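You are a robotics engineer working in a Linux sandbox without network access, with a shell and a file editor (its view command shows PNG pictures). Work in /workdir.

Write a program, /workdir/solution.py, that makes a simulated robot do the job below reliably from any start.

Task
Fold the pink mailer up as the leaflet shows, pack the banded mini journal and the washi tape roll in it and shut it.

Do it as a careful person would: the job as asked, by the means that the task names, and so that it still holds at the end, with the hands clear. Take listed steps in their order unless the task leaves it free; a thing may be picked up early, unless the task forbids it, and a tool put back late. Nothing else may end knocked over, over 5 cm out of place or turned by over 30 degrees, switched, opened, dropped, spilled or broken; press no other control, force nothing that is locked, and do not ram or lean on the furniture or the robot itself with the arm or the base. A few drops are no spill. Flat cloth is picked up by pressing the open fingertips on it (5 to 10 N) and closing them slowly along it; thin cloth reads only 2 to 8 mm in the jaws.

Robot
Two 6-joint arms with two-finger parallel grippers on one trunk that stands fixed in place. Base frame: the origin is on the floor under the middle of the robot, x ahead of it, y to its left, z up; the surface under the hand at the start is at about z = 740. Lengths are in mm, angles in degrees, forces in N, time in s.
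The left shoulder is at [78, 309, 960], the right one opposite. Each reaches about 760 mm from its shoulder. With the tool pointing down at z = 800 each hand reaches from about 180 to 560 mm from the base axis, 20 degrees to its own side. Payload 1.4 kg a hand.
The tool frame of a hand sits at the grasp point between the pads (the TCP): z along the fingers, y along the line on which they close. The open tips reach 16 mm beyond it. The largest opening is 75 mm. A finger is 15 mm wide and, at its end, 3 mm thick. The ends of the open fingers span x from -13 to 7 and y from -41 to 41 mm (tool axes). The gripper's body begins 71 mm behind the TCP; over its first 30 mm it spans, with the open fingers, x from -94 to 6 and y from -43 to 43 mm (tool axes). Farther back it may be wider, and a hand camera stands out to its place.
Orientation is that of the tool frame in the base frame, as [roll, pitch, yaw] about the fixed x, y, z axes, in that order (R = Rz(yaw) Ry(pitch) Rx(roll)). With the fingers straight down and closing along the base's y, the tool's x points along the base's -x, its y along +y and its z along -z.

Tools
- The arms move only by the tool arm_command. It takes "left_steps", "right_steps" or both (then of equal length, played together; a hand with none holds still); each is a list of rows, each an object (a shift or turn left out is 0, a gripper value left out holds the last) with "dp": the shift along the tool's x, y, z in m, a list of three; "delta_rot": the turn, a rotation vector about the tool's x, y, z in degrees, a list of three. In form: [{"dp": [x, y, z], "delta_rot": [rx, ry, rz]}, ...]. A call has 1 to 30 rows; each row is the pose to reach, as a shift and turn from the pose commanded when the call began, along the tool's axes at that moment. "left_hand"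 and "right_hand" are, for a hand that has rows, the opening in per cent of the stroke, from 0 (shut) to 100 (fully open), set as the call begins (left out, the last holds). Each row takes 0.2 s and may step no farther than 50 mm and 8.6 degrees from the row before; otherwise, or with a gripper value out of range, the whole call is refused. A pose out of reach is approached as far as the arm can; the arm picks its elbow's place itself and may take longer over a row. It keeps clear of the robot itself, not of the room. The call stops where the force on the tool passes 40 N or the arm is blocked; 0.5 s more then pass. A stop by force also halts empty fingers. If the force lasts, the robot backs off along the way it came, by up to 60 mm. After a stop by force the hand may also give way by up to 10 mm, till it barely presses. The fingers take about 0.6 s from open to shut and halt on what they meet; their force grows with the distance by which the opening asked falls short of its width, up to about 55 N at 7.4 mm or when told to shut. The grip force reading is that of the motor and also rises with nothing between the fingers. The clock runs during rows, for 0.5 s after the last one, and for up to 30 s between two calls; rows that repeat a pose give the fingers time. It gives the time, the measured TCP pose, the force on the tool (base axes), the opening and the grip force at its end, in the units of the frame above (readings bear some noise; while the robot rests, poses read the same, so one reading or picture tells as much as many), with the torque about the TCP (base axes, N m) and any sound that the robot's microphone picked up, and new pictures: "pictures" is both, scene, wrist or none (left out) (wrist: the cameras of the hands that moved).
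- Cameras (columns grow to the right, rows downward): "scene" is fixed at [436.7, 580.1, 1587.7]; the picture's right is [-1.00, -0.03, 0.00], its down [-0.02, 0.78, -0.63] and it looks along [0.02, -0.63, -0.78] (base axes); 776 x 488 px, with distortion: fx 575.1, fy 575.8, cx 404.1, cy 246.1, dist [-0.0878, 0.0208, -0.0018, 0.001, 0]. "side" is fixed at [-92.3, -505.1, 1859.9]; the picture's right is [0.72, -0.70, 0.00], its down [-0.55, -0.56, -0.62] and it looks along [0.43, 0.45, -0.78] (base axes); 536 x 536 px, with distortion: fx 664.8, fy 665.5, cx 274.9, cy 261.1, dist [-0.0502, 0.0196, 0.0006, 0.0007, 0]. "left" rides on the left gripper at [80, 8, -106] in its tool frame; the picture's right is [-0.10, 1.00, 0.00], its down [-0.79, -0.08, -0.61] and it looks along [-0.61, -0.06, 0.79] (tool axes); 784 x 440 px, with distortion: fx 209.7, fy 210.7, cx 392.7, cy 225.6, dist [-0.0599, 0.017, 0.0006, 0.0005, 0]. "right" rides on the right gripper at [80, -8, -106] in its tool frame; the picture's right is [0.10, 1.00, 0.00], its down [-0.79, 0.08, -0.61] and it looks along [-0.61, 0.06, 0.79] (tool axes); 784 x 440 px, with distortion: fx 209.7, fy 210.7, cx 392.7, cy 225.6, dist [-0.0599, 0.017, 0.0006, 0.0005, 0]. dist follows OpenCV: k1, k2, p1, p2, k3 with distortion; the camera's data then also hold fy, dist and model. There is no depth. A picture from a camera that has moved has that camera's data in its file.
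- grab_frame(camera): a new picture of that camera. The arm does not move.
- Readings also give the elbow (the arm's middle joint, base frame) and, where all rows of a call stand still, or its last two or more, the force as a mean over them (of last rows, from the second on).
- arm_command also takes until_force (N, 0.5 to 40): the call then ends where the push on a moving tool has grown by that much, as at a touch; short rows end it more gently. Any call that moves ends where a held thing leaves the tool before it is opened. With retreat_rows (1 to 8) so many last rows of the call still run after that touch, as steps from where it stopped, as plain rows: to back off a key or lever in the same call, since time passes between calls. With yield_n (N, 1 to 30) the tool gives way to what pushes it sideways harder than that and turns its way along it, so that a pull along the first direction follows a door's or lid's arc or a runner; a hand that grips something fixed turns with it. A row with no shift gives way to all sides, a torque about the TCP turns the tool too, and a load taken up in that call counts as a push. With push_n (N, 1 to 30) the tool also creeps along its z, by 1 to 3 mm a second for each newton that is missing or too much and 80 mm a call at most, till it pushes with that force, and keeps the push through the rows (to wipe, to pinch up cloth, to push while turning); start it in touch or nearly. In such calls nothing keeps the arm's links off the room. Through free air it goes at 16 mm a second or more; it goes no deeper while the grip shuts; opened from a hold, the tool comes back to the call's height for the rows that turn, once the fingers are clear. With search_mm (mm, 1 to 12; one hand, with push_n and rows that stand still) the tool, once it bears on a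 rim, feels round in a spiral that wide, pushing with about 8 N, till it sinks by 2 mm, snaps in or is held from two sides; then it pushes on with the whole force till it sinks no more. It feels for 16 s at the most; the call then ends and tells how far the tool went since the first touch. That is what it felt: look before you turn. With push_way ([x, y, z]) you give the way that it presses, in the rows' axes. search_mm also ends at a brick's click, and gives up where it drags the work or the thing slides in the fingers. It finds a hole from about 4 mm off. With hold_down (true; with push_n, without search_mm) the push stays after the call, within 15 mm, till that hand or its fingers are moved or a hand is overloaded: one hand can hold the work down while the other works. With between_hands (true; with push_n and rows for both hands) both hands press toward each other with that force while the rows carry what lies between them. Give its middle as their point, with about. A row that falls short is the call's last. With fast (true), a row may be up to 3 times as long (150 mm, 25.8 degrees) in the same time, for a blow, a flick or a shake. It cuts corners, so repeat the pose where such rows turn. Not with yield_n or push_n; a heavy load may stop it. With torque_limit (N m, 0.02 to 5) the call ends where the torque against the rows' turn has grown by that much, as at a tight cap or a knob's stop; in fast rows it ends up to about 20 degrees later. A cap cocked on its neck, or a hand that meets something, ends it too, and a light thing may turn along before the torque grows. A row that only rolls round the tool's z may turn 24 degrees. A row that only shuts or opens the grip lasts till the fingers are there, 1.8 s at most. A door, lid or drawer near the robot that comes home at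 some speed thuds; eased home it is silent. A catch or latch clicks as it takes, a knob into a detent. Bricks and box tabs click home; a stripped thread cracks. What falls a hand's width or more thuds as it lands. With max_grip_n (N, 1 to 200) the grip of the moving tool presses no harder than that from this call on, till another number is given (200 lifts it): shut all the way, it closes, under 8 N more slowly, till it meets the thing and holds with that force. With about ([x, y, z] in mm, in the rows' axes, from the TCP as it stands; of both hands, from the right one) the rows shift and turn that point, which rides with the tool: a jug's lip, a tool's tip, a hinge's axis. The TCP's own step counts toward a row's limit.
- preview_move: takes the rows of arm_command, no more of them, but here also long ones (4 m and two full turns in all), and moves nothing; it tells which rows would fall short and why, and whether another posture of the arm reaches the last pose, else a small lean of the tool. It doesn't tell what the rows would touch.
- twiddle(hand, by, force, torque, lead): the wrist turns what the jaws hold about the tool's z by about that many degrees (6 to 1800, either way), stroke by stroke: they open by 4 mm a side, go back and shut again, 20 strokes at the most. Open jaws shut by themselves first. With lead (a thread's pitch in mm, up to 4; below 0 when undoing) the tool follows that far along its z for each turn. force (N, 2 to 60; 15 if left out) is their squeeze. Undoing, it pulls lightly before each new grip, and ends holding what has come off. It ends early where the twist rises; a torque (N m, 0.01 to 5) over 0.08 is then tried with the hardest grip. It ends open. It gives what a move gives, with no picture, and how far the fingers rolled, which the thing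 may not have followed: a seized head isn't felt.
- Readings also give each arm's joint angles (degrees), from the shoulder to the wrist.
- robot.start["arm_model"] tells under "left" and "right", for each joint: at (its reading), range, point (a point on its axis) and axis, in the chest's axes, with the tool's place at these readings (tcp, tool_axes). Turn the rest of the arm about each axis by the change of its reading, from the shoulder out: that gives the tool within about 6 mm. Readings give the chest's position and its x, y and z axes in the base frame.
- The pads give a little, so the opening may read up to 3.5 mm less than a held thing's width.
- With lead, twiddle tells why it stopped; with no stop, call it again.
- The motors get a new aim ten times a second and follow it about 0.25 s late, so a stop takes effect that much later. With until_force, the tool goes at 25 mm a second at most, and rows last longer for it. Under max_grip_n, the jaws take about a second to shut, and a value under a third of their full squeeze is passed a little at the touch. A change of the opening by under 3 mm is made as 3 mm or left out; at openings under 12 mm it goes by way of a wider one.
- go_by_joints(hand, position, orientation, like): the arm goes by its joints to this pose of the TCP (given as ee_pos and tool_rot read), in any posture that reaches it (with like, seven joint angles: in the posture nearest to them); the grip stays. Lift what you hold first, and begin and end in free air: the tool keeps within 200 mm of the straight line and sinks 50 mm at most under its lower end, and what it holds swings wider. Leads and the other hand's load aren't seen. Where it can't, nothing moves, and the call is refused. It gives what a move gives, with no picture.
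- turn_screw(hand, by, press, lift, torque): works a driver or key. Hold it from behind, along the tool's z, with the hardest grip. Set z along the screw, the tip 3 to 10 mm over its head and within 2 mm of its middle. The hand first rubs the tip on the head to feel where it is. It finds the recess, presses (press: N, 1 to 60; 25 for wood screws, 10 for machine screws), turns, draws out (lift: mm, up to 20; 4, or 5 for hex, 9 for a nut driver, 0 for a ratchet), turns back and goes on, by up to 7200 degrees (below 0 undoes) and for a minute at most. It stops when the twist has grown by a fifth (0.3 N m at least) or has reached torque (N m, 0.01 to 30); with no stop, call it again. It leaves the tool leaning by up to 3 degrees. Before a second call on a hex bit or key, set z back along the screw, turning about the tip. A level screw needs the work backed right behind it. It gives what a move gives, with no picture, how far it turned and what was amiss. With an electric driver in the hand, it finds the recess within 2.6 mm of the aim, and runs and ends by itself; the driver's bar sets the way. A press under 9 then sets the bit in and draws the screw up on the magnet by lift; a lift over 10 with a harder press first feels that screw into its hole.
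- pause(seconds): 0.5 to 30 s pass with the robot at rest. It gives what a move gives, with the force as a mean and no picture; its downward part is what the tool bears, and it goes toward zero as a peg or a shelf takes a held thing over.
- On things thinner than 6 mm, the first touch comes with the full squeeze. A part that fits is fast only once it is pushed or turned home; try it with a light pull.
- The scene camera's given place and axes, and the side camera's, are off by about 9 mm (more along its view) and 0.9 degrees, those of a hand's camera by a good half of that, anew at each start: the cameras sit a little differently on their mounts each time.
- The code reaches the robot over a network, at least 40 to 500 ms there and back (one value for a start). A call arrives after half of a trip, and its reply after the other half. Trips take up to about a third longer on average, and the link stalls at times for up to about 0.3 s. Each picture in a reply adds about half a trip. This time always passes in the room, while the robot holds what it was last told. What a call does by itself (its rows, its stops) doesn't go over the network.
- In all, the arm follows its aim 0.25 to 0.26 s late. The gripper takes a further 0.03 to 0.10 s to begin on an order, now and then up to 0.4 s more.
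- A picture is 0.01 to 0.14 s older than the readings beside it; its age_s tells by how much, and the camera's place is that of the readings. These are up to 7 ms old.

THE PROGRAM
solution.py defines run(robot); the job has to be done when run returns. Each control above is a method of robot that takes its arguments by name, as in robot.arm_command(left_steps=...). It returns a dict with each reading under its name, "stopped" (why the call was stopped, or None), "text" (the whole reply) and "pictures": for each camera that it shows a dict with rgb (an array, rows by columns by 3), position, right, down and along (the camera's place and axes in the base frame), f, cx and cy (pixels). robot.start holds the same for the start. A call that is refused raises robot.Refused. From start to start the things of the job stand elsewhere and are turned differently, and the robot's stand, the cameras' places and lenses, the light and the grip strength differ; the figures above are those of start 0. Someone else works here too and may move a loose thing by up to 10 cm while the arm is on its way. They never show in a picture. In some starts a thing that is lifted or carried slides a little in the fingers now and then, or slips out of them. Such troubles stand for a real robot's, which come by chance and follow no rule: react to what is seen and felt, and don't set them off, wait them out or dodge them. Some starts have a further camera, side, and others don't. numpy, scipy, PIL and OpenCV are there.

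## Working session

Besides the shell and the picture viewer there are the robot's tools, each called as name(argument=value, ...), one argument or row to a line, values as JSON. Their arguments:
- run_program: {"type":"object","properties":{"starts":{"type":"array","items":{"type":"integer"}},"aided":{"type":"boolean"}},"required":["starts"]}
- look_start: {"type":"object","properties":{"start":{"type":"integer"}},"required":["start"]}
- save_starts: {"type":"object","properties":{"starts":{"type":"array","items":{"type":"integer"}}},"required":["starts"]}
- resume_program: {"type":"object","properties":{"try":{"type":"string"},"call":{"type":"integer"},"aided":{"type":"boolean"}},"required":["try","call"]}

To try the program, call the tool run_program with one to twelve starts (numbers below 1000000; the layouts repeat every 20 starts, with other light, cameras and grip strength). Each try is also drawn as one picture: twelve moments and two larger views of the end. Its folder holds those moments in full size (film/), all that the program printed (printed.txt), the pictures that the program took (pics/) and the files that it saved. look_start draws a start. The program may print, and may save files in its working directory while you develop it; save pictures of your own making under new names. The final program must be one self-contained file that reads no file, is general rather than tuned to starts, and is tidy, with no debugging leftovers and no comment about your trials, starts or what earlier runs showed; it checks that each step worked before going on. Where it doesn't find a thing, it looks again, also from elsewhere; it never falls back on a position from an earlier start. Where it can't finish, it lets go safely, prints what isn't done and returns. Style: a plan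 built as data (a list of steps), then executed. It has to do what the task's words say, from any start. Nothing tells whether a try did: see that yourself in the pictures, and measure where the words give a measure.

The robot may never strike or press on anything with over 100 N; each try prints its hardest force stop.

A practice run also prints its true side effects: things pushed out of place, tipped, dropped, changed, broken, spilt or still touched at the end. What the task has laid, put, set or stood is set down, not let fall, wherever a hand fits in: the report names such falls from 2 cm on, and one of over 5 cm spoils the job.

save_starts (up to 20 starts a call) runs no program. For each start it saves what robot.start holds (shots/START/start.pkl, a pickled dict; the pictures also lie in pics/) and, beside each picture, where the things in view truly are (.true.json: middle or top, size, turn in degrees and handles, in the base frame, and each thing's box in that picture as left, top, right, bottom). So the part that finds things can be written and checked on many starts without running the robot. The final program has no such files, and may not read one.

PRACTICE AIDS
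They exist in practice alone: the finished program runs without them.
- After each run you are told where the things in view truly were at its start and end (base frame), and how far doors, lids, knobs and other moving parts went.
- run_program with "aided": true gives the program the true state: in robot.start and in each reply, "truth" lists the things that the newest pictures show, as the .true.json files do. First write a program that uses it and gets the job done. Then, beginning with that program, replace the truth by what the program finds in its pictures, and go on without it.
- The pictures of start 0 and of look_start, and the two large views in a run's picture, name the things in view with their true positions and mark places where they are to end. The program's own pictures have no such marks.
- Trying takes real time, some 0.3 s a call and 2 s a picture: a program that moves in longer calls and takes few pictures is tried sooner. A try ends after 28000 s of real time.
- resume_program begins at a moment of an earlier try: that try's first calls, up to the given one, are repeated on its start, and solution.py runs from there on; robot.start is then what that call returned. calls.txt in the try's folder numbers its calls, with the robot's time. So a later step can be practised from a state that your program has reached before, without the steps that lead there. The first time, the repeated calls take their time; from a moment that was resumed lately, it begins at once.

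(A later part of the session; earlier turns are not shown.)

```bash
cd /workdir; cat src/d_skills.py
```

```text
# ---------------------------------------------------------------- handling the card

TRAIL = 100
WALL = 57.9


def leaning(hand, heading, lean, spin=0):
    """Tool turn in the mailer's frame: the wrist leans to the front (heading 0) or to the hand's own side (90);
    the camera is on that side, turned further by spin."""
    return rot(z=heading * SIDE[hand]) @ rot(x=lean) @ rot(z=90 + spin * SIDE[hand]) @ DOWN


def back_off(T, distance):
    return T @ shift(z=-distance)


def down(force):
    return np.array([0, 0, -force])


def flap_grip(side, lean=18, ahead=25, depth=20):
    """A grip on a side's inner wall, ahead of its middle, with the camera to the front."""
    return side + ' inner', tip_at((SIDE[side] * ahead, 56.9 - depth, 0), upright(0, lean, SIDE[side]))


def ear_grip(side, wall, lean, height=32, depth=20):
    """A grip on an ear, from its free end, with the camera toward the wall's foot."""
    top = SIDE[side] * (1 if wall == 'front' else -1)
    return '%s %s ear' % (side, wall), tip_at((top * height, 48 - depth, 0), upright(0, -lean, -top))


LID_GRIP = 'lid', tip_at((-55, 78, 0), upright(0, -32, 1))
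TUCK_GRIP = 'flap', tip_at((35, 32, 0), upright(0, 40, 1))


# How far each ear is swept and at what height; then, at three angles, the hand's heading, lean and spin.
EAR_SWEEPS = {
    'right back ear': (146, 12, (20, 115, 165), (95, 40, 30), (42, 42, 42), (-97, -80, -85)),
    'right front ear': (137, 12, (20, 115, 165), (78, 80, 105), (44, 42, 35), (0, -35, -75)),
    'left back ear': (146, 30, (0, 75, 145), (103, 50, 26), (32, 44, 47), (-102, -78, -78)),
    'left front ear': (142, 30, (0, 75, 145), (1, 29, 73), (20, 48, 57), (-91, -33, -45))}

WING_SWEEPS = {'right': ((98, 59, 62), (62, 42, 52), (-115, -122, -128)), 'left': ((102, 62, 46), (37, 45, 48), (-101, -116, -113))}


class SideFlap:
    """Tool poses at a side flap, given in its cross-section: outward and upward from the foot of its outer wall."""

    def __init__(self, box, side):
        self.side, self.frame = SIDE[side], box.hinge(side + ' outer')

    def jaws(self, tip, slope, width, force=(0, 0), ahead=None, pinch=0):
        """The inner fingertip at tip, the fingers rising from it at slope; with pinch, that tip bears on the
        inner wall's foot and the other finger on the outer wall's top."""
        pad = TIP + [0, self.side * width / 2, 0]
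        turn = upright(slope, np.interp(slope, [25, 50], [10, 31]), self.side)
        ahead = ahead or np.interp(tip[1], [10, 45], [16, 27])
        T, push = pushing(self.frame @ tip_at((self.side * ahead, *tip), turn, pad[1]), self.frame[:3, :3] @ (0, *force), pad)
        return T, push + np.r_[0, 0, 0, self.frame[:3, 0] * 45 * pinch]

    def astride(self, outer, top, inner, inside, outside, force=0, aside=0):
        """A fingertip on the inner wall and one on the outer, so far from their top, with the creases at these angles."""
        knee = polar(0, WALL, outer) + polar(0, 6.9, outer + top)
        a = (knee + polar(0, inside, outer + top + inner) + polar(0, 1.5, outer + top + inner - 90))[1:]
        span = (polar(0, WALL - outside, outer) + polar(0, 1.5, outer - 90))[1:] - a
        width = np.linalg.norm(span)
        return self.jaws(a + (aside, 0), 90 + np.degrees(np.arctan2(*span[::-1])), width, polar(0, force, outer + 90)[1:]), width


class Item:
    """A thing to be packed: its frame stands under its middle, with x the way in which it is gripped."""

    def __init__(self, frame, width, turns, offset, squeeze):
        self.frame, self.width, self.turns, self.offset, self.squeeze = frame, width, turns, offset, squeeze


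class Job:
    def __init__(self, robot):
        self.rig = Rig(robot)
        self.box = None
        self.grips = {}

    def require(self, condition, complaint):
        if not condition:
            raise Trouble(complaint)

    def reach(self, hand, pose, width=None):
        self.rig.travel({hand: pose}, self.box.dots(), width)

    def go(self, hand, *waypoints, **options):
        return self.rig.move({hand: list(waypoints)}, **options)

    def insist(self, hand, way, within=2):
        """Press on till the fingertips are as far along way as they are aimed."""
        arm = self.rig[hand]
        for _ in range(8):
            if (apply(arm.aim, TIP) - apply(arm.pose, TIP)) @ way < within:
                return
            self.go(hand, arm.pushed(way))

    def level(self):
        return on_table(*place_of(self.box.frame))

    def park(self, hand):
        s = SIDE[hand]
        self.reach(hand, self.level() @ tip_at((190 * s, -20, 150), rot(y=10 * s) @ rot(z=90) @ DOWN))

    def regrip(self):
        """Note anew how the hands hold the mailer, as it is now known to stand."""
        self.grips = {hand: (name, inv(self.box.panel(name)) @ self.rig[hand].pose) for hand, (name, _) in self.grips.items()}

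    def bring(self, *goals, press=0, speed=110, spin=30):
        """Take the mailer through these states with the hands that hold it."""
        paths = {hand: [] for hand in self.grips}
        for goal in goals:
            ends = [gap(self.box.panel(name) @ grip, goal.panel(name) @ grip) for name, grip in self.grips.values()]
            count = 1 + int(max(max(np.linalg.norm(step[:3]) / 40, np.linalg.norm(step[3:]) / 11) for step in ends))
            for share in np.linspace(0, 1, count + 1)[1:]:
                state = self.box.toward(goal, share)
                for hand, (name, grip) in self.grips.items():
                    paths[hand].append(pushing(state.panel(name) @ grip, down(press)))
            self.box = goal
        self.require(self.rig.move(paths, speed=speed, spin=spin), 'an arm was stopped with the mailer in its hand')
        for hand in self.grips:
            self.require(self.rig[hand].width > 1, 'the card slipped out of the %s hand' % hand)

    def bite(self, hand, name, grip, width, skew=0, run_up=45):
        """Come in along a panel, or askew to it, and close the jaws on it."""
        def poses():
            bitten = self.box.folded({name: self.box.angles[name] + skew})
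            T = bitten.panel(name) @ grip
            return bitten, T, shift(*self.box.panel(name)[:3, 2] * -37 * sin(skew)) @ T

        self.reach(hand, back_off(poses()[2], run_up), width)
        self.look(hand)
        bitten, T, opened = poses()
        self.go(hand, back_off(opened, run_up))
        self.rig.settle(hand)
        self.go(hand, opened, speed=50)
        self.peek('in', hand)  #dev
        self.go(hand, opened, T, width=0, max_grip_n=200, dwell=3, speed=40)
        self.box, self.grips[hand] = bitten, (name, grip)
        self.peek('bitten', hand)  #dev
        self.require(self.rig[hand].width > 1, 'the %s hand missed the %s' % (hand, name))

    def let_go(self, hand, width=30, distance=45):
        T = self.rig[hand].aim
        self.go(hand, T, T, back_off(T, distance), width=width, speed=70)
        self.grips.pop(hand, None)

    def pin(self, hand, point, turn, force, brace=(0, 0)):
        """Hold the mailer down with the shut fingers."""
        def pose(height):
            return self.level() @ shift(z=height) @ tip_at(point, turn)

        self.reach(hand, pose(45), 0)
        self.look(hand)
        self.go(hand, pose(10), speed=70)
        self.rig.settle(hand, 1.5)
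        self.go(hand, pose(-2), self.bearing_down(hand, pose(0), force, brace), speed=14)
        self.peek('pinned', hand)  #dev

    def bearing_down(self, hand, T, force, brace=(0, 0)):
        """A waypoint that presses down; far out, where the arm is soft, it leans outward a little."""
        outward = T[:3, 3] - [60, -300 * SIDE[hand], T[2, 3]]
        for slant in np.arange(0, 0.21, 0.04):
            push = self.level()[:3, :3] @ (*brace, -force) + outward / np.linalg.norm(outward) * slant * force
            trail = np.linalg.norm(gap(T, self.rig[hand].order(*pushing(T, push)))[:3])
            if trail < TRAIL:
                break
        return pushing(T, push * min(1, TRAIL / trail))

    def unpin(self, hand):
        T = self.rig[hand].aim
        self.go(hand, shift(z=3) @ T, back_off(shift(z=25) @ T, 45), speed=70)

    def pin_floor(self, hand, x, y, heading=45, force=17):
        self.pin(hand, (x, y, CARD), leaning(hand, heading, 35), force, (-3 * SIDE[hand], 0))

    def pin_wall(self, hand, y, *turn):
        self.pin(hand, (SIDE[hand] * 85, y, WALL + CARD), leaning(hand, *turn), 15, (-4.5 * SIDE[hand], 0))

    def scoop(self, hand, lean=18, width=44, ahead=25):
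        """Take hold of a flat side flap: one pad bears against its edge, lifts it and slides in under it."""
        s, radius = SIDE[hand], 60.4

        def finger(point, force=(0, 0, 0), slope=83, width=width):
            C = Mailer(self.level()).hinge(hand + ' inner') @ shift(y=-3.5)
            pad = TIP - [0, s * width / 2, 0]
            turn = rot(z=-s * np.interp(slope, [55, 75], [0, 12])) @ upright(slope, lean, s)
            return pushing(C @ tip_at(point, turn, pad[1]), C[:3, :3] @ force, pad)

        def bearing(angle, slope, sunk, thrust, width=width):
            spring = 1.2 + 130 * np.radians(min(angle, 11 + 0.45 * angle)) / radius
            force = polar(0, spring if thrust else 1, angle + 90) - polar(0, thrust, angle)
            return finger(polar(s * ahead, radius, angle) - polar(0, sunk, slope), force, slope, width)

        def under():
            pad = apply(inv(Mailer(self.level()).hinge(hand + ' inner')) @ arm.pose, TIP - [0, s * width / 2, 0])
            return np.hypot(pad[1] + 3.5, pad[2]) < radius - 7

        edge, arm = polar(s * ahead, radius, 0) - (0, 0, 2.5), self.rig[hand]
        self.reach(hand, finger(edge + (0, 6, 37))[0], width)
        self.look(hand)
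        for attempt in range(4):
            self.go(hand, finger(edge + (0, 6, 10)), speed=50)
            self.rig.settle(hand, 1)
            self.peek('set', all=[hand + ' outer', hand + ' top', hand + ' inner'])  #dev
            free = arm.lag.copy()
            self.go(hand, finger(edge + (0, 6, -1)), finger(edge + (0, 6, 0), down(4)),
                    finger(edge, (0, -4.4, -4)), finger(edge, (0, -8 if attempt else -11, -4)), speed=14)
            self.go(hand, bearing(9, 83, 2, 8), bearing(18, 80, 2, 8), bearing(26, 72 if attempt else 80, 2, 8), speed=40)
            self.peek('scoop', hand)  #dev
            if attempt:
                for row in ((30, 56, 4, 7), (36, 48, 12, 4)):
                    self.rig.learn_lag(hand, 0.5)
                    self.go(hand, bearing(*row), speed=50)
                    self.peek('scoop', hand)  #dev
                if under():
                    break
            arm.lag = free
            self.go(hand, finger(edge + (0, 10, 24)), speed=50)
        else:
            raise Trouble('the %s flap did not lift' % hand)
        for row in ((44, 48, 20, 2), (50, 52, 22, 0)):
            self.rig.learn_lag(hand, 0.5)
            self.go(hand, bearing(*row), speed=50)
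            self.peek('scooped', hand)  #dev
        self.rig.learn_lag(hand, 0.7)
        self.go(hand, bearing(50, 52, 22, 0, 22), width=22)
        self.box = self.box.folded({hand + ' top': 26, hand + ' inner': 26})
        name, grip = self.grips[hand] = flap_grip(hand, lean, ahead)
        self.go(hand, self.box.panel(name) @ grip, width=0, max_grip_n=200, dwell=3)
        arm.lag = free
        self.peek('bitten', hand)  #dev
        self.require(arm.width > 1, 'the %s hand missed the flap' % hand)

    def lead_flap(self, hand, *rows, speed=50):
        """Lead the side flap in the hand through rows of its three angles, a thrust along its outer wall and a lift."""
        name, grip = self.grips[hand]
        path = []
        for outer, top, inner, thrust, lift in rows:
            self.box = self.box.folded({hand + ' outer': outer, hand + ' top': top, hand + ' inner': inner})
            T = self.box.panel(name) @ grip
            force = self.box.panel(hand + ' outer')[:3, :3] @ (0, -thrust, lift)
            path.append(pushing(T, force, apply(inv(T), self.box.panel(name)[:3, 3])))
        self.require(self.go(hand, *path, speed=speed), 'the %s arm was stopped at the side flap' % hand)

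    def break_top(self, hand):
        """Of the two creases at a side wall's top, make the outer one give way: the thrust adds to its load."""
        self.lead_flap(hand, (0, 26, 24, 0, -4), (0, 30, 24, 6, -4), (0, 40, 22, 10, -4), speed=40)
        self.lead_flap(hand, *[(0, top, inner, 10, -4) for top, inner in ((52, 18), (64, 14), (76, 11), (88, 8), (94, 6))])
        self.rig.wait(10)
        self.peek('top', hand)  #dev
        self.lead_flap(hand, (0, 82, 8, 0, -1), (0, 52, 6, 0, 0))

    def lift_wall(self, hand):
        """Lift a side's outer wall by its flap, so that a finger fits under it."""
        self.lead_flap(hand, (2, 60, 8, 0, 1), (12, 60, 8, 0, 4), (26, 55, 8, 0, 4), (44, 45, 6, 0, 3))
        self.peek('lifted', hand)  #dev
        self.lead_flap(hand, (24, 46, 9, 0, 0))
        self.let_go(hand)

    def stand_wall(self, hand):
        """Push a side's outer wall upright with the shut fingers."""
        def finger(angle, force=0, aside=0):
            tip = (polar(0, 47, angle) + polar(0, 5, angle - 90))[1:] + (aside, 0)
            return SideFlap(self.box, hand).jaws(tip, np.interp(angle, [20, 90], [28, 55]), 0, polar(0, force, angle + 90)[1:], 12)

        start = self.box.angles[hand + ' outer'] - 3
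        self.reach(hand, back_off(finger(start, aside=25)[0], 30), 0)
        self.go(hand, finger(start, aside=25), speed=60)
        self.rig.settle(hand)
        free = self.rig[hand].lag.copy()
        for rows in (((start, 0), (30, 3), (45, 4), (60, 4)), ((75, 3), (89, 3))):
            self.go(hand, *[finger(max(angle, start), force) for angle, force in rows], speed=50)
            self.rig.learn_lag(hand, 0.6)
        self.go(hand, finger(89, 3))
        self.rig.wait(10)
        self.peek('stood', hand)  #dev
        self.rig[hand].lag = free
        self.go(hand, finger(70), finger(50), finger(40, aside=25), speed=60)
        self.box = self.box.folded({hand + ' outer': 51})

    def poke_ear(self, hand, wall):
        """Sweep an ear round its upright crease with the shut fingers."""
        s, t, name = SIDE[hand], 1 if wall == 'back' else -1, '%s %s ear' % (hand, wall)
        goal, height, angles, *turns = EAR_SWEEPS[name]
        arm = self.rig[hand]

        def finger(angle, radius=33, force=0):
            C = self.box.hinge(name)
            point = apply(C, polar(-s * t * height, radius, angle) - polar(0, 5, angle + 90))
            point[2] = max(point[2], TABLE + 12)
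            turn = rot(z=place_of(self.box.frame)[2]) @ leaning(hand, *[np.interp(angle, angles, row) for row in turns])
            return pushing(tip_at(point, turn) @ shift(x=4), C[:3, :3] @ polar(0, force, angle + 90))

        self.reach(hand, back_off(finger(-30, 45)[0], 25), 0)
        self.look(hand)
        self.go(hand, finger(-30, 45), speed=60)
        self.rig.settle(hand, 2)
        free = arm.lag.copy()
        for angle in (0, 20, 40, 60, 85, 110, goal - 10, goal):
            self.go(hand, finger(angle, force=1.5), speed=60)
            self.rig.learn_lag(hand, 0.6)
        self.peek('poked', hand)  #dev
        self.rig.wait(15)
        arm.lag = free
        self.go(hand, *[finger(a) for a in (120, 100, 85, 65)], finger(50, 45), back_off(finger(45, 55)[0], 40), speed=70)
        self.box = self.box.folded({name: 82})

    def steady_back(self, place):
        """Take the lid with the left hand and hold the back wall upright, and the mailer down, by it."""
        hand, (name, grip) = 'left', LID_GRIP
        straight = self.box.folded({'back': 88, 'lid': 0})
        T = straight.panel(name) @ grip
        opened = shift(*apply(self.box.panel(name) @ grip, TIP - [0, 0, 30]) - apply(T, TIP - [0, 0, 30])) @ T
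        self.reach(hand, back_off(opened, 60), 62)
        self.rig.settle(hand, 2)
        self.go(hand, opened, speed=60)
        self.go(hand, opened, pushing(T, down(2)), width=0, max_grip_n=200, dwell=3, speed=60)
        self.require(self.rig[hand].width > 1, 'the left hand missed the lid')
        self.box, self.grips[hand] = straight, LID_GRIP
        self.look()
        self.bring(self.box.folded({'back': 89, 'lid': 9}).placed(*place), press=-1, speed=60)
        self.bring(self.box, press=7)

    def right_front(self):
        """Push the front wall upright; it stays close to that."""
        def finger(angle, force=0, off=4):
            P = self.box.folded({'front': angle}).panel('front')
            turn = rot(z=place_of(self.box.frame)[2]) @ leaning('right', 45, 25, 50)
            return pushing(tip_at(apply(P, (-45, 45, -off)), turn), P[:3, 2] * force)

        start = self.box.angles['front']
        self.reach('right', finger(start, off=20)[0], 0)
        self.rig.settle('right', 2)
        self.go('right', finger(85, 0.5), finger(96, 0.5), speed=25, dwell=2)
        self.peek('front', 'right')  #dev
        self.go('right', finger(start, off=20), speed=20)
        self.box = self.box.folded({'front': 85})

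    def roll_wall(self, hand):
        """With a finger on either side, roll a side's inner wall over the ears and squeeze it till its tab is in the slot."""
        flap, arm = SideFlap(self.box, hand), self.rig[hand]
        (ready, _), width = flap.astride(55, 70, 14, 42, 20, aside=45)
        self.reach(hand, ready, width)
        self.rig.settle(hand)
        free = arm.lag.copy()
        for rows in ([(55, 70, 14, 42, 20, 1, 20), (57, 70, 14, 42, 20, 1), (70, 70, 14, 42, 20, 1)],
                     [(80, 70, 14, 42, 20, 1), (86, 70, 16, 41, 20, 1)]):
            self.go(hand, *[flap.astride(*row)[0] for row in rows], speed=50)
            self.rig.learn_lag(hand, 0.5)
        self.peek('up', hand)  #dev
        for row in ((82, 20, 42, 26), (90, 32, 42, 32), (92, 48, 42, 37), (92, 64, 42, 40)):
            pose, width = flap.astride(89, *row, 1)
            self.go(hand, pose, speed=30, width=width, max_grip_n=200, dwell=2)
            self.rig.learn_lag(hand, 0.4)
        self.peek('over', hand)  #dev
        arm.lag = free
        self.go(hand, flap.jaws((-31, 11), 90, 33), width=33, speed=25, dwell=1)
        self.rig.learn_lag(hand, 0.6)
        self.box = self.box.folded({hand + ' outer': 90, hand + ' top': 76, hand + ' inner': 103, hand + ' front ear': 90, hand + ' back ear': 90})
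        self.go(hand, flap.jaws((-14.5, 16), 91, 22, pinch=2), width=22, speed=15, dwell=2)
        self.peek('w22', hand)  #dev
        arm.lag = free
        self.seat_tab(hand)
        self.box = self.box.folded({hand + ' top': 84, hand + ' inner': 95, 'front': 88})

    def seat_tab(self, hand):
        """Pinch the foot of a rolled wall over its slot and stroke it down."""
        flap, arm, clicks = SideFlap(self.box, hand), self.rig[hand], self.rig.clicks

        def pinch(height, force, pinch=0):
            return flap.jaws((-8, height), 91, 9, (0, -force), pinch=pinch)

        for attempt in range(3):
            for width in (5, 11, 8):
                self.go(hand, pinch(17, 2, 2), width=width, speed=15, dwell=3)
            self.require(arm.width < 12, 'the %s wall did not close on its ears' % hand)
            self.peek('shut', hand, all=[hand + ' outer', hand + ' top', hand + ' inner'])  #dev
            self.go(hand, pinch(16, 6, 7), pinch(12, 15, 7), speed=15, dwell=3)
            self.peek('slid', hand, all=[hand + ' outer', hand + ' top', hand + ' inner'])  #dev
            self.go(hand, pinch(12, 2, 2), speed=30)
            middle = apply(inv(flap.frame) @ arm.pose, TIP - [0, 0, 26])[1]
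            self.box = Mailer(shift(*flap.frame[:3, 1] * (middle + 3.2)) @ self.box.frame, self.box.angles)
            flap = SideFlap(self.box, hand)
            if self.rig.clicks > clicks:
                break
            self.go(hand, flap.jaws((-10, 17), 91, 13), width=13, speed=30, dwell=2)
        self.go(hand, flap.jaws((-16.5, 14), 90, 26), width=26, speed=60, dwell=1)
        self.peek('open', hand)  #dev
        self.go(hand, flap.jaws((-16.5, 68), 90, 26, ahead=28), speed=50)

    def press_wall(self, hand):
        """Press a side wall's top level."""
        def finger(height, force=0):
            return SideFlap(self.box, hand).jaws((-6, height), 90, 0, (0, -force), ahead=30)

        self.look(hand)
        self.rig.settle(hand)
        self.go(hand, finger(70), width=0, speed=40, dwell=2)
        self.rig.settle(hand, 0.7)
        self.go(hand, finger(61), finger(60, 3), finger(60, 11), speed=14, dwell=3)
        self.peek('pressed', hand)  #dev
        self.go(hand, finger(62), finger(68), speed=40)

    def twist_wall(self, wall, stance, rest):
        """With an ear in the right hand, bend its wall far over; the left hand turns the rest of the mailer against it."""
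        ear = 'right %s ear' % wall
        self.bring(self.box.folded({wall: 160, ear: -8}).placed(*stance))
        self.peek('twisted', 'right')  #dev
        self.rig.wait(22)
        self.bring(*[self.box.folded({wall: 86, ear: 0}).placed(*place) for place in rest])
        self.let_go('right')

    def pack(self, name, x):
        """Set an item down on the floor, x to the right of its middle; the hand leans to the front, away from the lid."""
        hand, item = 'right', self.items[name]

        def grip(turn, lean):
            return item.frame @ rot(z=turn) @ tip_at((0, -item.offset, 4), leaning(hand, 0, lean))

        def ease(way):
            return min(12, leeway(hand, [shift(z=z) @ grip(*way) for z in (0, 45)])) + way[1] / 10 - abs(inverse(hand, grip(*way))[0][5]) / 500

        T = grip(*max(product(item.turns, (29, 22, 15)), key=ease))
        self.reach(hand, shift(z=45) @ T, STROKE)
        self.go(hand, shift(z=20) @ T, speed=70)
        self.rig.settle(hand, 1)
        self.go(hand, T, speed=25)
        self.go(hand, T, width=0, max_grip_n=item.squeeze, dwell=7)
        self.peek('gripped', hand)  #dev
        self.go(hand, shift(z=90) @ T, speed=70)
        self.require(abs(self.rig[hand].width - item.width) < 6, 'the %s is not in the hand' % name)

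        def over(height):
            return self.level() @ tip_at((x, -19 - height / 20, CARD + 4 + height), leaning(hand, 0, 29))

        self.reach(hand, over(95))
        self.look(hand)
        self.go(hand, over(70), speed=60)
        self.rig.settle(hand)
        self.go(hand, over(12), speed=50)
        self.rig.settle(hand, 1)
        self.go(hand, over(-1), speed=14, dwell=1)
        self.peek('down', hand)  #dev
        self.go(hand, over(0), width=item.width + 7, dwell=3)
        self.go(hand, over(75), shift(z=15) @ back_off(over(75), 30), speed=60)

    def pin_contents(self, hand, *turn):
        self.pin(hand, (-12, -10, CARD + 16), leaning(hand, *turn), 15)

    def fold_wing(self, hand, goal=158):
        """Sweep a wing of the upright lid round, nearly onto the lid, with the shut fingers."""
        s, name, arm = SIDE[hand], hand + ' wing', self.rig[hand]

        def finger(angle, radius=40, force=0):
            C = self.box.hinge(name)
            turn = rot(z=place_of(self.box.frame)[2]) @ leaning(hand, *[np.interp(angle, (0, 80, 155), row) for row in WING_SWEEPS[hand]])
            point = apply(C, polar(-s * 55, radius, angle) - polar(0, 5, angle + 90))
            return pushing(tip_at(point, turn) @ shift(x=4), C[:3, :3] @ polar(0, force, angle + 90))

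        self.reach(hand, back_off(finger(-25, 45)[0], 25), 0)
        self.look(hand)
        self.go(hand, finger(-25, 45), speed=60)
        self.rig.settle(hand, 2)
        free = arm.lag.copy()
        for angle in (0, 20, 40, 60, 85, 110, 135, goal - 10, goal):
            self.go(hand, finger(angle, force=2), speed=60)
            self.rig.learn_lag(hand, 0.6)
            self.peek('wing %d' % angle, hand)  #dev
        self.rig.wait(22)
        arm.lag = free
        self.go(hand, *[finger(a) for a in (135, 115, 95, 75)], finger(65, 50), back_off(finger(65, 55)[0], 40), speed=70)
        self.box = self.box.folded({name: 90})

    def bend_tuck(self, hand, goal=122):
        """Bend the tuck flap in the jaws as far as the wrist turns, and then on with one finger."""
        (name, grip), arm = TUCK_GRIP, self.rig[hand]

        def finger(angle, width, force):
            P = self.box.folded({'lid': 2, name: angle}).panel(name)
            turn = self.box.hinge(name) @ upright(np.interp(angle, (80, 130), (74, 66)), 40, 1)
            turn[:3, 3] = 0
            drag = (60 - force * (32 + 100 * cos(angle))) / (100 * sin(angle)) if force else 0
            return pushing(tip_at(apply(P, (35, 32, -1.5)), turn, -width / 2), P[:3, :3] @ (0, drag, force), TIP - [0, width / 2, 0])

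        self.bite(hand, name, grip, 40, 18, 32)
        for angle, force in ((25, 4), (50, 3.5), (78, 2.5)):
            self.box = self.box.folded({name: angle})
            T = self.box.panel(name) @ grip
            self.go(hand, pushing(T, self.box.panel('lid')[:3, 2] * -force, apply(inv(T), self.box.panel(name)[:3, 3])), speed=50)
            self.peek('tuck', hand)  #dev
        self.grips.pop(hand)
        for angle, width, force in ((80, 3, 4), (84, 9, 6), (90, 16, 6), (98, 26, 5.5), (goal, 28, 5)):
            self.go(hand, finger(angle, width, force), width=width, speed=40)
            self.peek('tuck %d' % angle, hand, all=['lid', 'flap'])  #dev
        self.insist(hand, self.box.folded({name: goal}).panel(name)[:3, 2])
        self.peek('bent', hand, all=['lid', 'flap'])  #dev
        self.rig.wait(4)
        self.go(hand, finger(90, 28, 3), finger(60, 28, 0), back_off(finger(52, 28, 0)[0], 50), speed=50)
        self.box = self.box.folded({name: 70})

    def shut_lid(self, hand, x=15, lean=46):
        """With a finger on the tuck flap and one on the lid, lead the flap in behind the front wall and press the lid down."""
        arm, rest = self.rig[hand], self.box.angles

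        def jaws(point, tilt, across, force):
            T = self.level() @ tip_at(point, rot(x=90) @ upright(tilt, lean, 1), across)
            return pushing(T, down(force))

        def on(name, along, lid, flap=0):
            return apply(Mailer(shift(), rest).folded({'lid': lid, 'flap': flap}).panel(name), (x, along, -1.5))

        def astride(lid, flap, force, off=0):
            tilt = max(-12, lid + flap / 2 - 90)
            width = min(48, (35 * sin(flap) + 1.5 * (1 - cos(flap))) / cos(lid - tilt))
            return jaws(on('flap', 35, lid, flap) + (0, 0, off), tilt, width / 2, force), width

        (ready, _), width = astride(rest['lid'], rest['flap'], 0, 25)
        self.reach(hand, ready, width)
        self.look(hand)
        self.go(hand, astride(rest['lid'], rest['flap'], 0, 8)[0], speed=40)
        self.rig.settle(hand, 1)
        free = arm.lag.copy()
        for row in ((6, 70, 2), (9, 80, 3.5), (13, 90, 4.5), (20, 99, 5), (30, 106, 5), (42, 112, 4.5), (52, 115, 4), (60, 116, 4), (67, 115, 4)):
            pose, width = astride(*row)
            self.go(hand, pose, width=width, max_grip_n=200, speed=35)
            self.rig.learn_lag(hand, 0.6)
            self.peek('tuck %s' % (row,), hand, all=['lid', 'flap'])  #dev
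        for lid, tilt, width, force in ((69, 27, 44, 3), (72, 12, 56, 4), (84, 0, 62, 5)):
            self.go(hand, jaws(on('lid', 67, lid), tilt, -width / 2, force), width=width, speed=25)
            self.peek('down %d' % lid, hand, all=['lid', 'flap'])  #dev
        arm.lag = free
        self.go(hand, jaws(on('lid', 67, 92), 0, -31, 10), speed=14, dwell=2)
        self.peek('down', hand, all=['lid', 'flap'])  #dev
        self.rig.wait(20)
        self.box = self.box.folded({'lid': 90, 'flap': 90})
        self.go(hand, jaws(on('lid', 67, 90), 0, -31, 0), jaws(on('lid', 67, 90) + (0, 0, 50), 0, -31, 0), speed=40)
        self.peek('shut', hand, all=['lid', 'flap'])  #dev
```

```bash
cd /workdir; cat src/c_vision.py; cat vlib.py c5.py common.py
```

```text
# ---------------------------------------------------------------- seeing the mailer

NAMES = list(PANELS)
FACE = 1.5
GRID = np.array([100, 60])


def panel_masks():
    masks = np.zeros((len(NAMES), 170, 201), np.uint8)
    for mask, name in zip(masks, NAMES):
        cv2.fillPoly(mask, [np.round((CORNERS[name][:, :2] + GRID) * 16).astype(np.int32)], 1, shift=4)
    return masks > 0


def rim_samples(step=5.0):
    """Points along each panel's outline: panel, place, outward direction, and the crease that lies there or -1."""
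    flat, rows = Mailer(np.eye(4)).panels(), []
    for k, name in enumerate(NAMES):
        outline = CORNERS[name][:, :2]
        sense = np.sign(cv2.contourArea(outline.astype(np.float32), True))
        kin = [(other, other) for other in CREASES if PANELS[other][0] == name] + [(PANELS[name][0], name)] * (k > 0)
        for a, b in zip(outline, np.roll(outline, -1, 0)):
            length = np.linalg.norm(b - a)
            out = sense * np.array([b[1] - a[1], a[0] - b[0], 0]) / length
            for share in (np.arange(int(length / step) - 1) + 1) / max(1, int(length / step)):
                point, fold = np.r_[a + (b - a) * share, 0], -1
                for other, owner in kin:
                    beyond = apply(inv(flat[other]) @ flat[name], point + 0.5 * out)[:2]
                    if cv2.pointPolygonTest(CORNERS[other][:, :2].astype(np.float32), tuple(map(float, beyond)), False) > 0:
                        fold = NAMES.index(owner)
                rows.append((k, point, out, fold))
    return [np.array(column) for column in zip(*rows)]


def lineage():
    """[panel, crease] is True where the panel turns with that crease."""
    table = np.eye(len(NAMES), dtype=bool)
    for k, name in enumerate(NAMES[1:], 1):
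        table[k] |= table[NAMES.index(PANELS[name][0])]
    return table[:, 1:]


MASKS, CARRIED = panel_masks(), lineage()
RIM_PANEL, RIM_POINT, RIM_OUT, RIM_FOLD = rim_samples()


def unit(v):
    return v / np.linalg.norm(v, axis=-1, keepdims=True)


def given_pose(picture):
    T = shift(*picture['position'])
    T[:3, :3] = Rotation.from_matrix(np.array([picture[axis] for axis in ('right', 'down', 'along')]).T).as_matrix()
    return T


class View:
    """A picture, where it was taken from and how surely (a covariance), and the balls of the robot that hide things."""

    def __init__(self, picture, pose, doubt, balls):
        self.picture, self.pose, self.doubt, self.balls = picture, pose, doubt, balls
        logs = cv2.GaussianBlur(np.log(picture['rgb'].astype(np.float32) + 8), (0, 0), 0.7)
        self.tones = np.dstack([logs @ np.float32([0.6, -1, 0.4]), logs.mean(2)])
        self.size = np.array(logs.shape[1::-1])

    def project(self, points):
        local = (points - self.pose[:3, 3]) @ self.pose[:3, :3]
        x, y = np.moveaxis(local[..., :2] / np.maximum(local[..., 2:], 1), -1, 0)
        (k1, k2, p1, p2, k3), r, p = self.picture['dist'], np.minimum(x * x + y * y, 7), self.picture
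        grow = 1 + r * (k1 + r * (k2 + r * k3))
        return np.stack([p['f'] * (x * grow + 2 * p1 * x * y + p2 * (r + 2 * x * x)) + p['cx'],
                         p['fy'] * (y * grow + p1 * (r + 2 * y * y) + 2 * p2 * x * y) + p['cy']], -1)

    def sample(self, pixels):
        flat = pixels.reshape(len(pixels), -1, 2).astype(np.float32)
        return cv2.remap(self.tones, flat, None, cv2.INTER_LINEAR, borderMode=cv2.BORDER_REPLICATE).reshape(pixels.shape)

    def shows(self, points):
        """Which points lie in the picture and are not behind the robot."""
        pixels, rays, middles = self.project(points), points - self.pose[:3, 3], self.balls[:, :3] - self.pose[:3, 3]
        along = unit(rays) @ middles.T
        near = np.sum(middles ** 2, 1) - along ** 2 < self.balls[:, 3] ** 2
        blocked = near & (along > 0) & (along < np.linalg.norm(rays, axis=1)[:, None] + 15)
        return (pixels > 5).all(1) & (pixels < self.size - 6).all(1) & (rays @ self.pose[:3, 2] > 25) & ~blocked.any(1)

    def cast(self, frames, points):
        """How far before each point [panel, point] the line of sight meets a panel; -inf where it doesn't."""
        origin = np.einsum('kji,kj->ki', frames[:, :3, :3], self.pose[:3, 3] - frames[:, :3, 3])[:, None]
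        rays = points - self.pose[:3, 3]
        local = rays @ frames[:, :3, :3]
        share = (FACE * np.sign(origin[..., 2]) - origin[..., 2]) / (local[..., 2] + 1e-9)
        cell = np.clip(origin[..., :2] + local[..., :2] * share[..., None] + GRID + 0.5, 0, [200, 169]).astype(int)
        met = MASKS[np.arange(len(frames))[:, None], cell[..., 1], cell[..., 0]] & (share > 0)
        return np.where(met, (1 - share) * np.linalg.norm(rays, axis=1), -np.inf)

    def edges(self, box):
        """The edges that the mailer should show: rim samples, their places, pixels and normals, and which are its outline."""
        frames = frames_of(box)
        R, origin = frames[RIM_PANEL, :3, :3], frames[RIM_PANEL, :3, 3]
        side = np.sign(np.sum((self.pose[:3, 3] - origin) * R[..., 2], 1))
        bend = np.array([0] + [box.angles[name] for name in CREASES] + [0])[RIM_FOLD] * side
        local = RIM_POINT - RIM_OUT * FACE * np.tan(np.radians(np.clip(bend, 0, 130) / 2))[:, None]
        points = origin + np.einsum('nij,nj->ni', R, local) + R[..., 2] * (FACE * side)[:, None]
        sight = points - self.pose[:3, 3]
        facing = -side * np.sum(unit(sight) * R[..., 2], 1)
        index = np.flatnonzero((facing > 0.15) & ((RIM_FOLD < 0) | (np.abs(bend) > 25)))
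        index = index[self.shows(points[index])]
        points, sight, R = points[index], sight[index], R[index]
        out = np.einsum('nij,nj->ni', R, RIM_OUT[index])
        along = np.cross(out, R[..., 2])
        across = unit(np.cross(along, sight))
        across *= np.sign(np.sum(across * out, 1))[:, None] * np.linalg.norm(sight, axis=1)[:, None] / self.picture['f']
        inside, outside = (self.cast(frames, points + across * k) for k in (-2, 3))
        own = RIM_PANEL[index], np.arange(len(index))
        hidden = inside.max(0) > inside[own] + 0.5
        outside[own] = -np.inf
        behind = outside.argmax(0)
        backed = np.isfinite(outside.max(0))
        level = np.abs(np.sum(frames[behind, :3, 2] * R[..., 2], 1)) > 0.93
        covered = (outside.max(0) > 4) & (RIM_FOLD[index] < 0)
        keep = ~hidden & ~covered & ~(backed & level & (outside.max(0) > -12))
        pixels = self.project(points)
        normals = unit(self.project(points + along) - pixels) @ [[0, 1], [-1, 0]]
        normals *= np.sign(np.sum(normals * (self.project(points + across) - pixels), 1))[:, None]
        return index[keep], points[keep], pixels[keep], normals[keep], ~backed[keep]

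    def match(self, pixels, normals, outline, reach):
        """Search across each edge for the picture's own: how far out it lies, and how clear it is."""
        if not len(pixels):
            return np.zeros(0), np.zeros(0)
        steps = np.arange(-reach - 2.5, reach + 2.6, 0.5)
        line = pixels[:, None] + steps[:, None] * normals[:, None]
        aside = (normals @ [[0, 1.5], [-1.5, 0]])[:, None]
        tones = sum(self.sample(line + k * aside) for k in (-1, 0, 1)) / 3
        fall, offsets = tones[:, 2:-8] - tones[:, 8:-2], steps[5:-5]
        pink = np.clip((tones[:, :-10, 0] - self.plain) / 0.12, 0, 1)
        clear = np.where(outline[:, None], fall[..., 0] / 0.2, np.abs(fall[..., 1]) / 0.3 + fall[..., 0] / 0.3) * pink
        rows, best = np.arange(len(pixels)), np.argmax(np.tanh(clear) * (1 - 0.5 * (offsets / reach) ** 2), 1)
        for _ in range(3):
            best = np.clip(best + np.argmax([clear[rows, np.clip(best + k, 0, len(offsets) - 1)] for k in (-1, 0, 1)], 0) - 1, 1, len(offsets) - 2)
        a, b, c = (clear[rows, best + k] for k in (-1, 0, 1))
        peak = offsets[best] + np.clip(0.25 * (a - c) / np.minimum(a - 2 * b + c, -1e-6), -0.5, 0.5)
        return peak, np.clip((b - 0.25) / 0.4, 0, 1)

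    @property
    def plain(self):
        """The pinkness of what is not pink."""
        return np.median(self.tones[::8, ::8, 0][self.tones[::8, ::8, 1] > 4.3]) + 0.06


def frames_of(box):
    frames = box.panels()
    return np.array([frames[name] for name in NAMES])


def fit(box, views, doubt, reaches=(16, 8, 4, 3)):
    """Move the mailer, its creases and the cameras onto the edges in the pictures.
    doubt is how far the mailer's six freedoms and its creases may be off. Gives the mailer and the covariance."""
    count = len(doubt)
    prior = inv(block_diag(np.diag(np.square(doubt)), *[view.doubt for view in views]))
    x, given, starts = np.zeros(len(prior)), box, [view.pose for view in views]
    for reach in reaches:
        seen = []
        for view in views:
            index, points, pixels, normals, outline = view.edges(box)
            offsets, clear = view.match(pixels, normals, outline, reach)
            frames = frames_of(box)[RIM_PANEL[index]]
            local = np.einsum('nji,nj->ni', frames[:, :3, :3], points - frames[:, :3, 3])
            seen.append((RIM_PANEL[index], local, pixels + offsets[:, None] * normals, normals, clear * np.where(outline, 1, 0.35)))
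        for scale in np.array([0.6, 0.35, 0.2]) * reach + 0.3:
            frames, A, b = frames_of(box), prior.copy(), -prior @ x
            for k, (view, (panel, local, found, normals, weight)) in enumerate(zip(views, seen)):
                points = np.einsum('nij,nj->ni', frames[panel, :3, :3], local) + frames[panel, :3, 3]
                pixels = view.project(points)
                miss = np.sum((found - pixels) * normals, 1)
                pull = np.sum((view.project(points + 0.1 * np.eye(3)[:, None]) - pixels) * normals, 2).T * 10
                J = np.zeros((len(miss), len(x)))
                J[:, :6] = np.c_[pull, np.radians(np.cross(points - box.frame[:3, 3], pull))]
                levers = np.cross(points[:, None] - frames[1:, :3, 3], pull[:, None])
                J[:, 6:count] = np.radians(np.sum(levers * frames[1:, :3, 0], 2)) * CARRIED[panel]
                J[:, count + 6 * k:][:, :6] = -np.c_[pull, np.radians(np.cross(points - view.pose[:3, 3], pull))]
                weight = weight / (1 + (miss / scale) ** 2) ** 2 / max(2.0, reach / 2) ** 2
                A += J.T @ (J * weight[:, None])
                b += J.T @ (weight * miss)
            x = x + np.linalg.solve(A, b)
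            box = Mailer(nudged(given.frame, x[:6]), {name: given.angles[name] + d for name, d in zip(CREASES, x[6:])})
            for view, start, step in zip(views, starts, x[count:].reshape(-1, 6)):
                view.pose = nudged(start, step)
    return box, inv(A)
import pickle,json,glob,time,sys
for _f in ('a_core','b_model','c_vision'): exec(open('/workdir/src/%s.py'%_f).read())
np.set_printoptions(precision=2, suppress=True, linewidth=200)
def draw(view,box,scale=2,reach=4):
    im=cv2.resize(view.picture['rgb'][...,::-1].copy(),None,fx=scale,fy=scale,interpolation=cv2.INTER_CUBIC)
    i,P,uv,n,o=view.edges(box); off,cl=view.match(uv,n,o,reach)
    for p,a,b,c in zip(uv,o,off,cl):
        good=c>0.3 and abs(b)<1.5
        cv2.circle(im,tuple(np.round((p+.5)*scale-.5).astype(int).tolist()),2 if scale>1 else 1,((0,200,0) if a else (255,160,0)) if good else ((0,0,255) if a else (0,220,255)),-1)
    return im,uv
def crop(im,uv,scale=2,m=25):
    lo=np.maximum(uv.min(0)-m,0)*scale; hi=(uv.max(0)+m)*scale; return im[int(lo[1]):int(hi[1]),int(lo[0]):int(hi[0])]
def sheet(ims,path,W=1560):
    rows=[[]]
    for im in ims:
        if sum(i.shape[1] for i in rows[-1])+im.shape[1]>W and rows[-1]: rows.append([])
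        rows[-1].append(im)
    out=[]
    for r in rows:
        H=max(i.shape[0] for i in r); x=np.hstack([np.pad(i,((0,H-i.shape[0]),(0,4),(0,0))) for i in r])[:,:W]; out.append(np.pad(x,((0,4),(0,W-x.shape[1]),(0,0))))
    cv2.imwrite(path,np.vstack(out))
def own_balls(T,w,m=7):
    b=hand_shape(w); b=b[b[:,0]<10]; b[:,:3]=apply(T,b[:,:3]); b[:,3]+=m; return b
from vlib import *
DOUBT=np.r_[12,6,6,.7,1,.7, 1,1,1,3,1.5,2.5, 4,4,6,.5,.5,.5]
class A(Arm):
    def __init__(s,h): s.hand=h
def cal(h,d):
    arm=A(h); eye=inv(d[0]['reading'])@d[0]['given']; W=[np.linalg.cholesky(inv(x['cov']+np.diag([.4]*3+[.1]*3)**2)).T for x in d]
    def res(v):
        arm.calibrate(v*DOUBT); return np.r_[np.concatenate([w@gap(arm.place(x['q'])@arm.mount@eye,x['true']) for x,w in zip(d,W)]),v]
    f=least_squares(res,np.zeros(18),loss='soft_l1',f_scale=2); arm.calibrate(f.x*DOUBT); return arm,eye
rng=np.random.default_rng(0)
for s in (0,13):
    D,_=pickle.load(open('cal%d.pkl'%s,'rb')); E={}
    for h in HANDS:
        d=[x for x in D if x['hand']==h and x['good']/x['n']>0.85]; arm,eye=cal(h,d); E[h]=arm.errors
        r=np.array([apply(x['true']@inv(arm.mount@eye),TIP)-apply(arm.place(x['q']),TIP) for x in d])
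        print(s,h,arm.errors,'rms',r.std(0),'read-true tip rms',np.sqrt(np.mean([(apply(arm.place(x['q']),TIP)-apply(x['reading'],TIP))**2 for x in d],0)))
        for n in (6,10,16):
            e=[]
            for k in range(5):
                b,_=cal(h,[d[i] for i in rng.choice(len(d),n,replace=False)]); e+=[np.r_[apply(b.place(x['q']),TIP)-apply(arm.place(x['q']),TIP),apply(b.mount,TIP)-apply(arm.mount,TIP)] for x in d]
            print('   n',n,np.sqrt(np.mean(np.square(e),0)))
    pickle.dump(E,open('err%d.pkl'%s,'wb'))
import json,pickle,numpy as np,cv2
def truth(s):
    T={}
    for c in ('scene','side','left','right'):
        try:
            for t in json.load(open(f'/workdir/shots/{s}/pics/000_{c}.true.json'))['things']: T[t['name']]=t
        except FileNotFoundError: pass
    return T
def start(s): return pickle.load(open(f'/workdir/shots/{s}/start.pkl','rb'))
def project(p,P):
    P=np.asarray(P,float); d=P-np.asarray(p['position'])
    z=d@np.asarray(p['along']); x=d@np.asarray(p['right'])/z; y=d@np.asarray(p['down'])/z
    k1,k2,p1,p2,k3=p['dist']; r2=x*x+y*y; g=1+k1*r2+k2*r2*r2+k3*r2**3
    xd=x*g+2*p1*x*y+p2*(r2+2*x*x); yd=y*g+p1*(r2+2*y*y)+2*p2*x*y
    return np.stack([p['f']*xd+p['cx'],p['fy']*yd+p['cy']],-1)
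```

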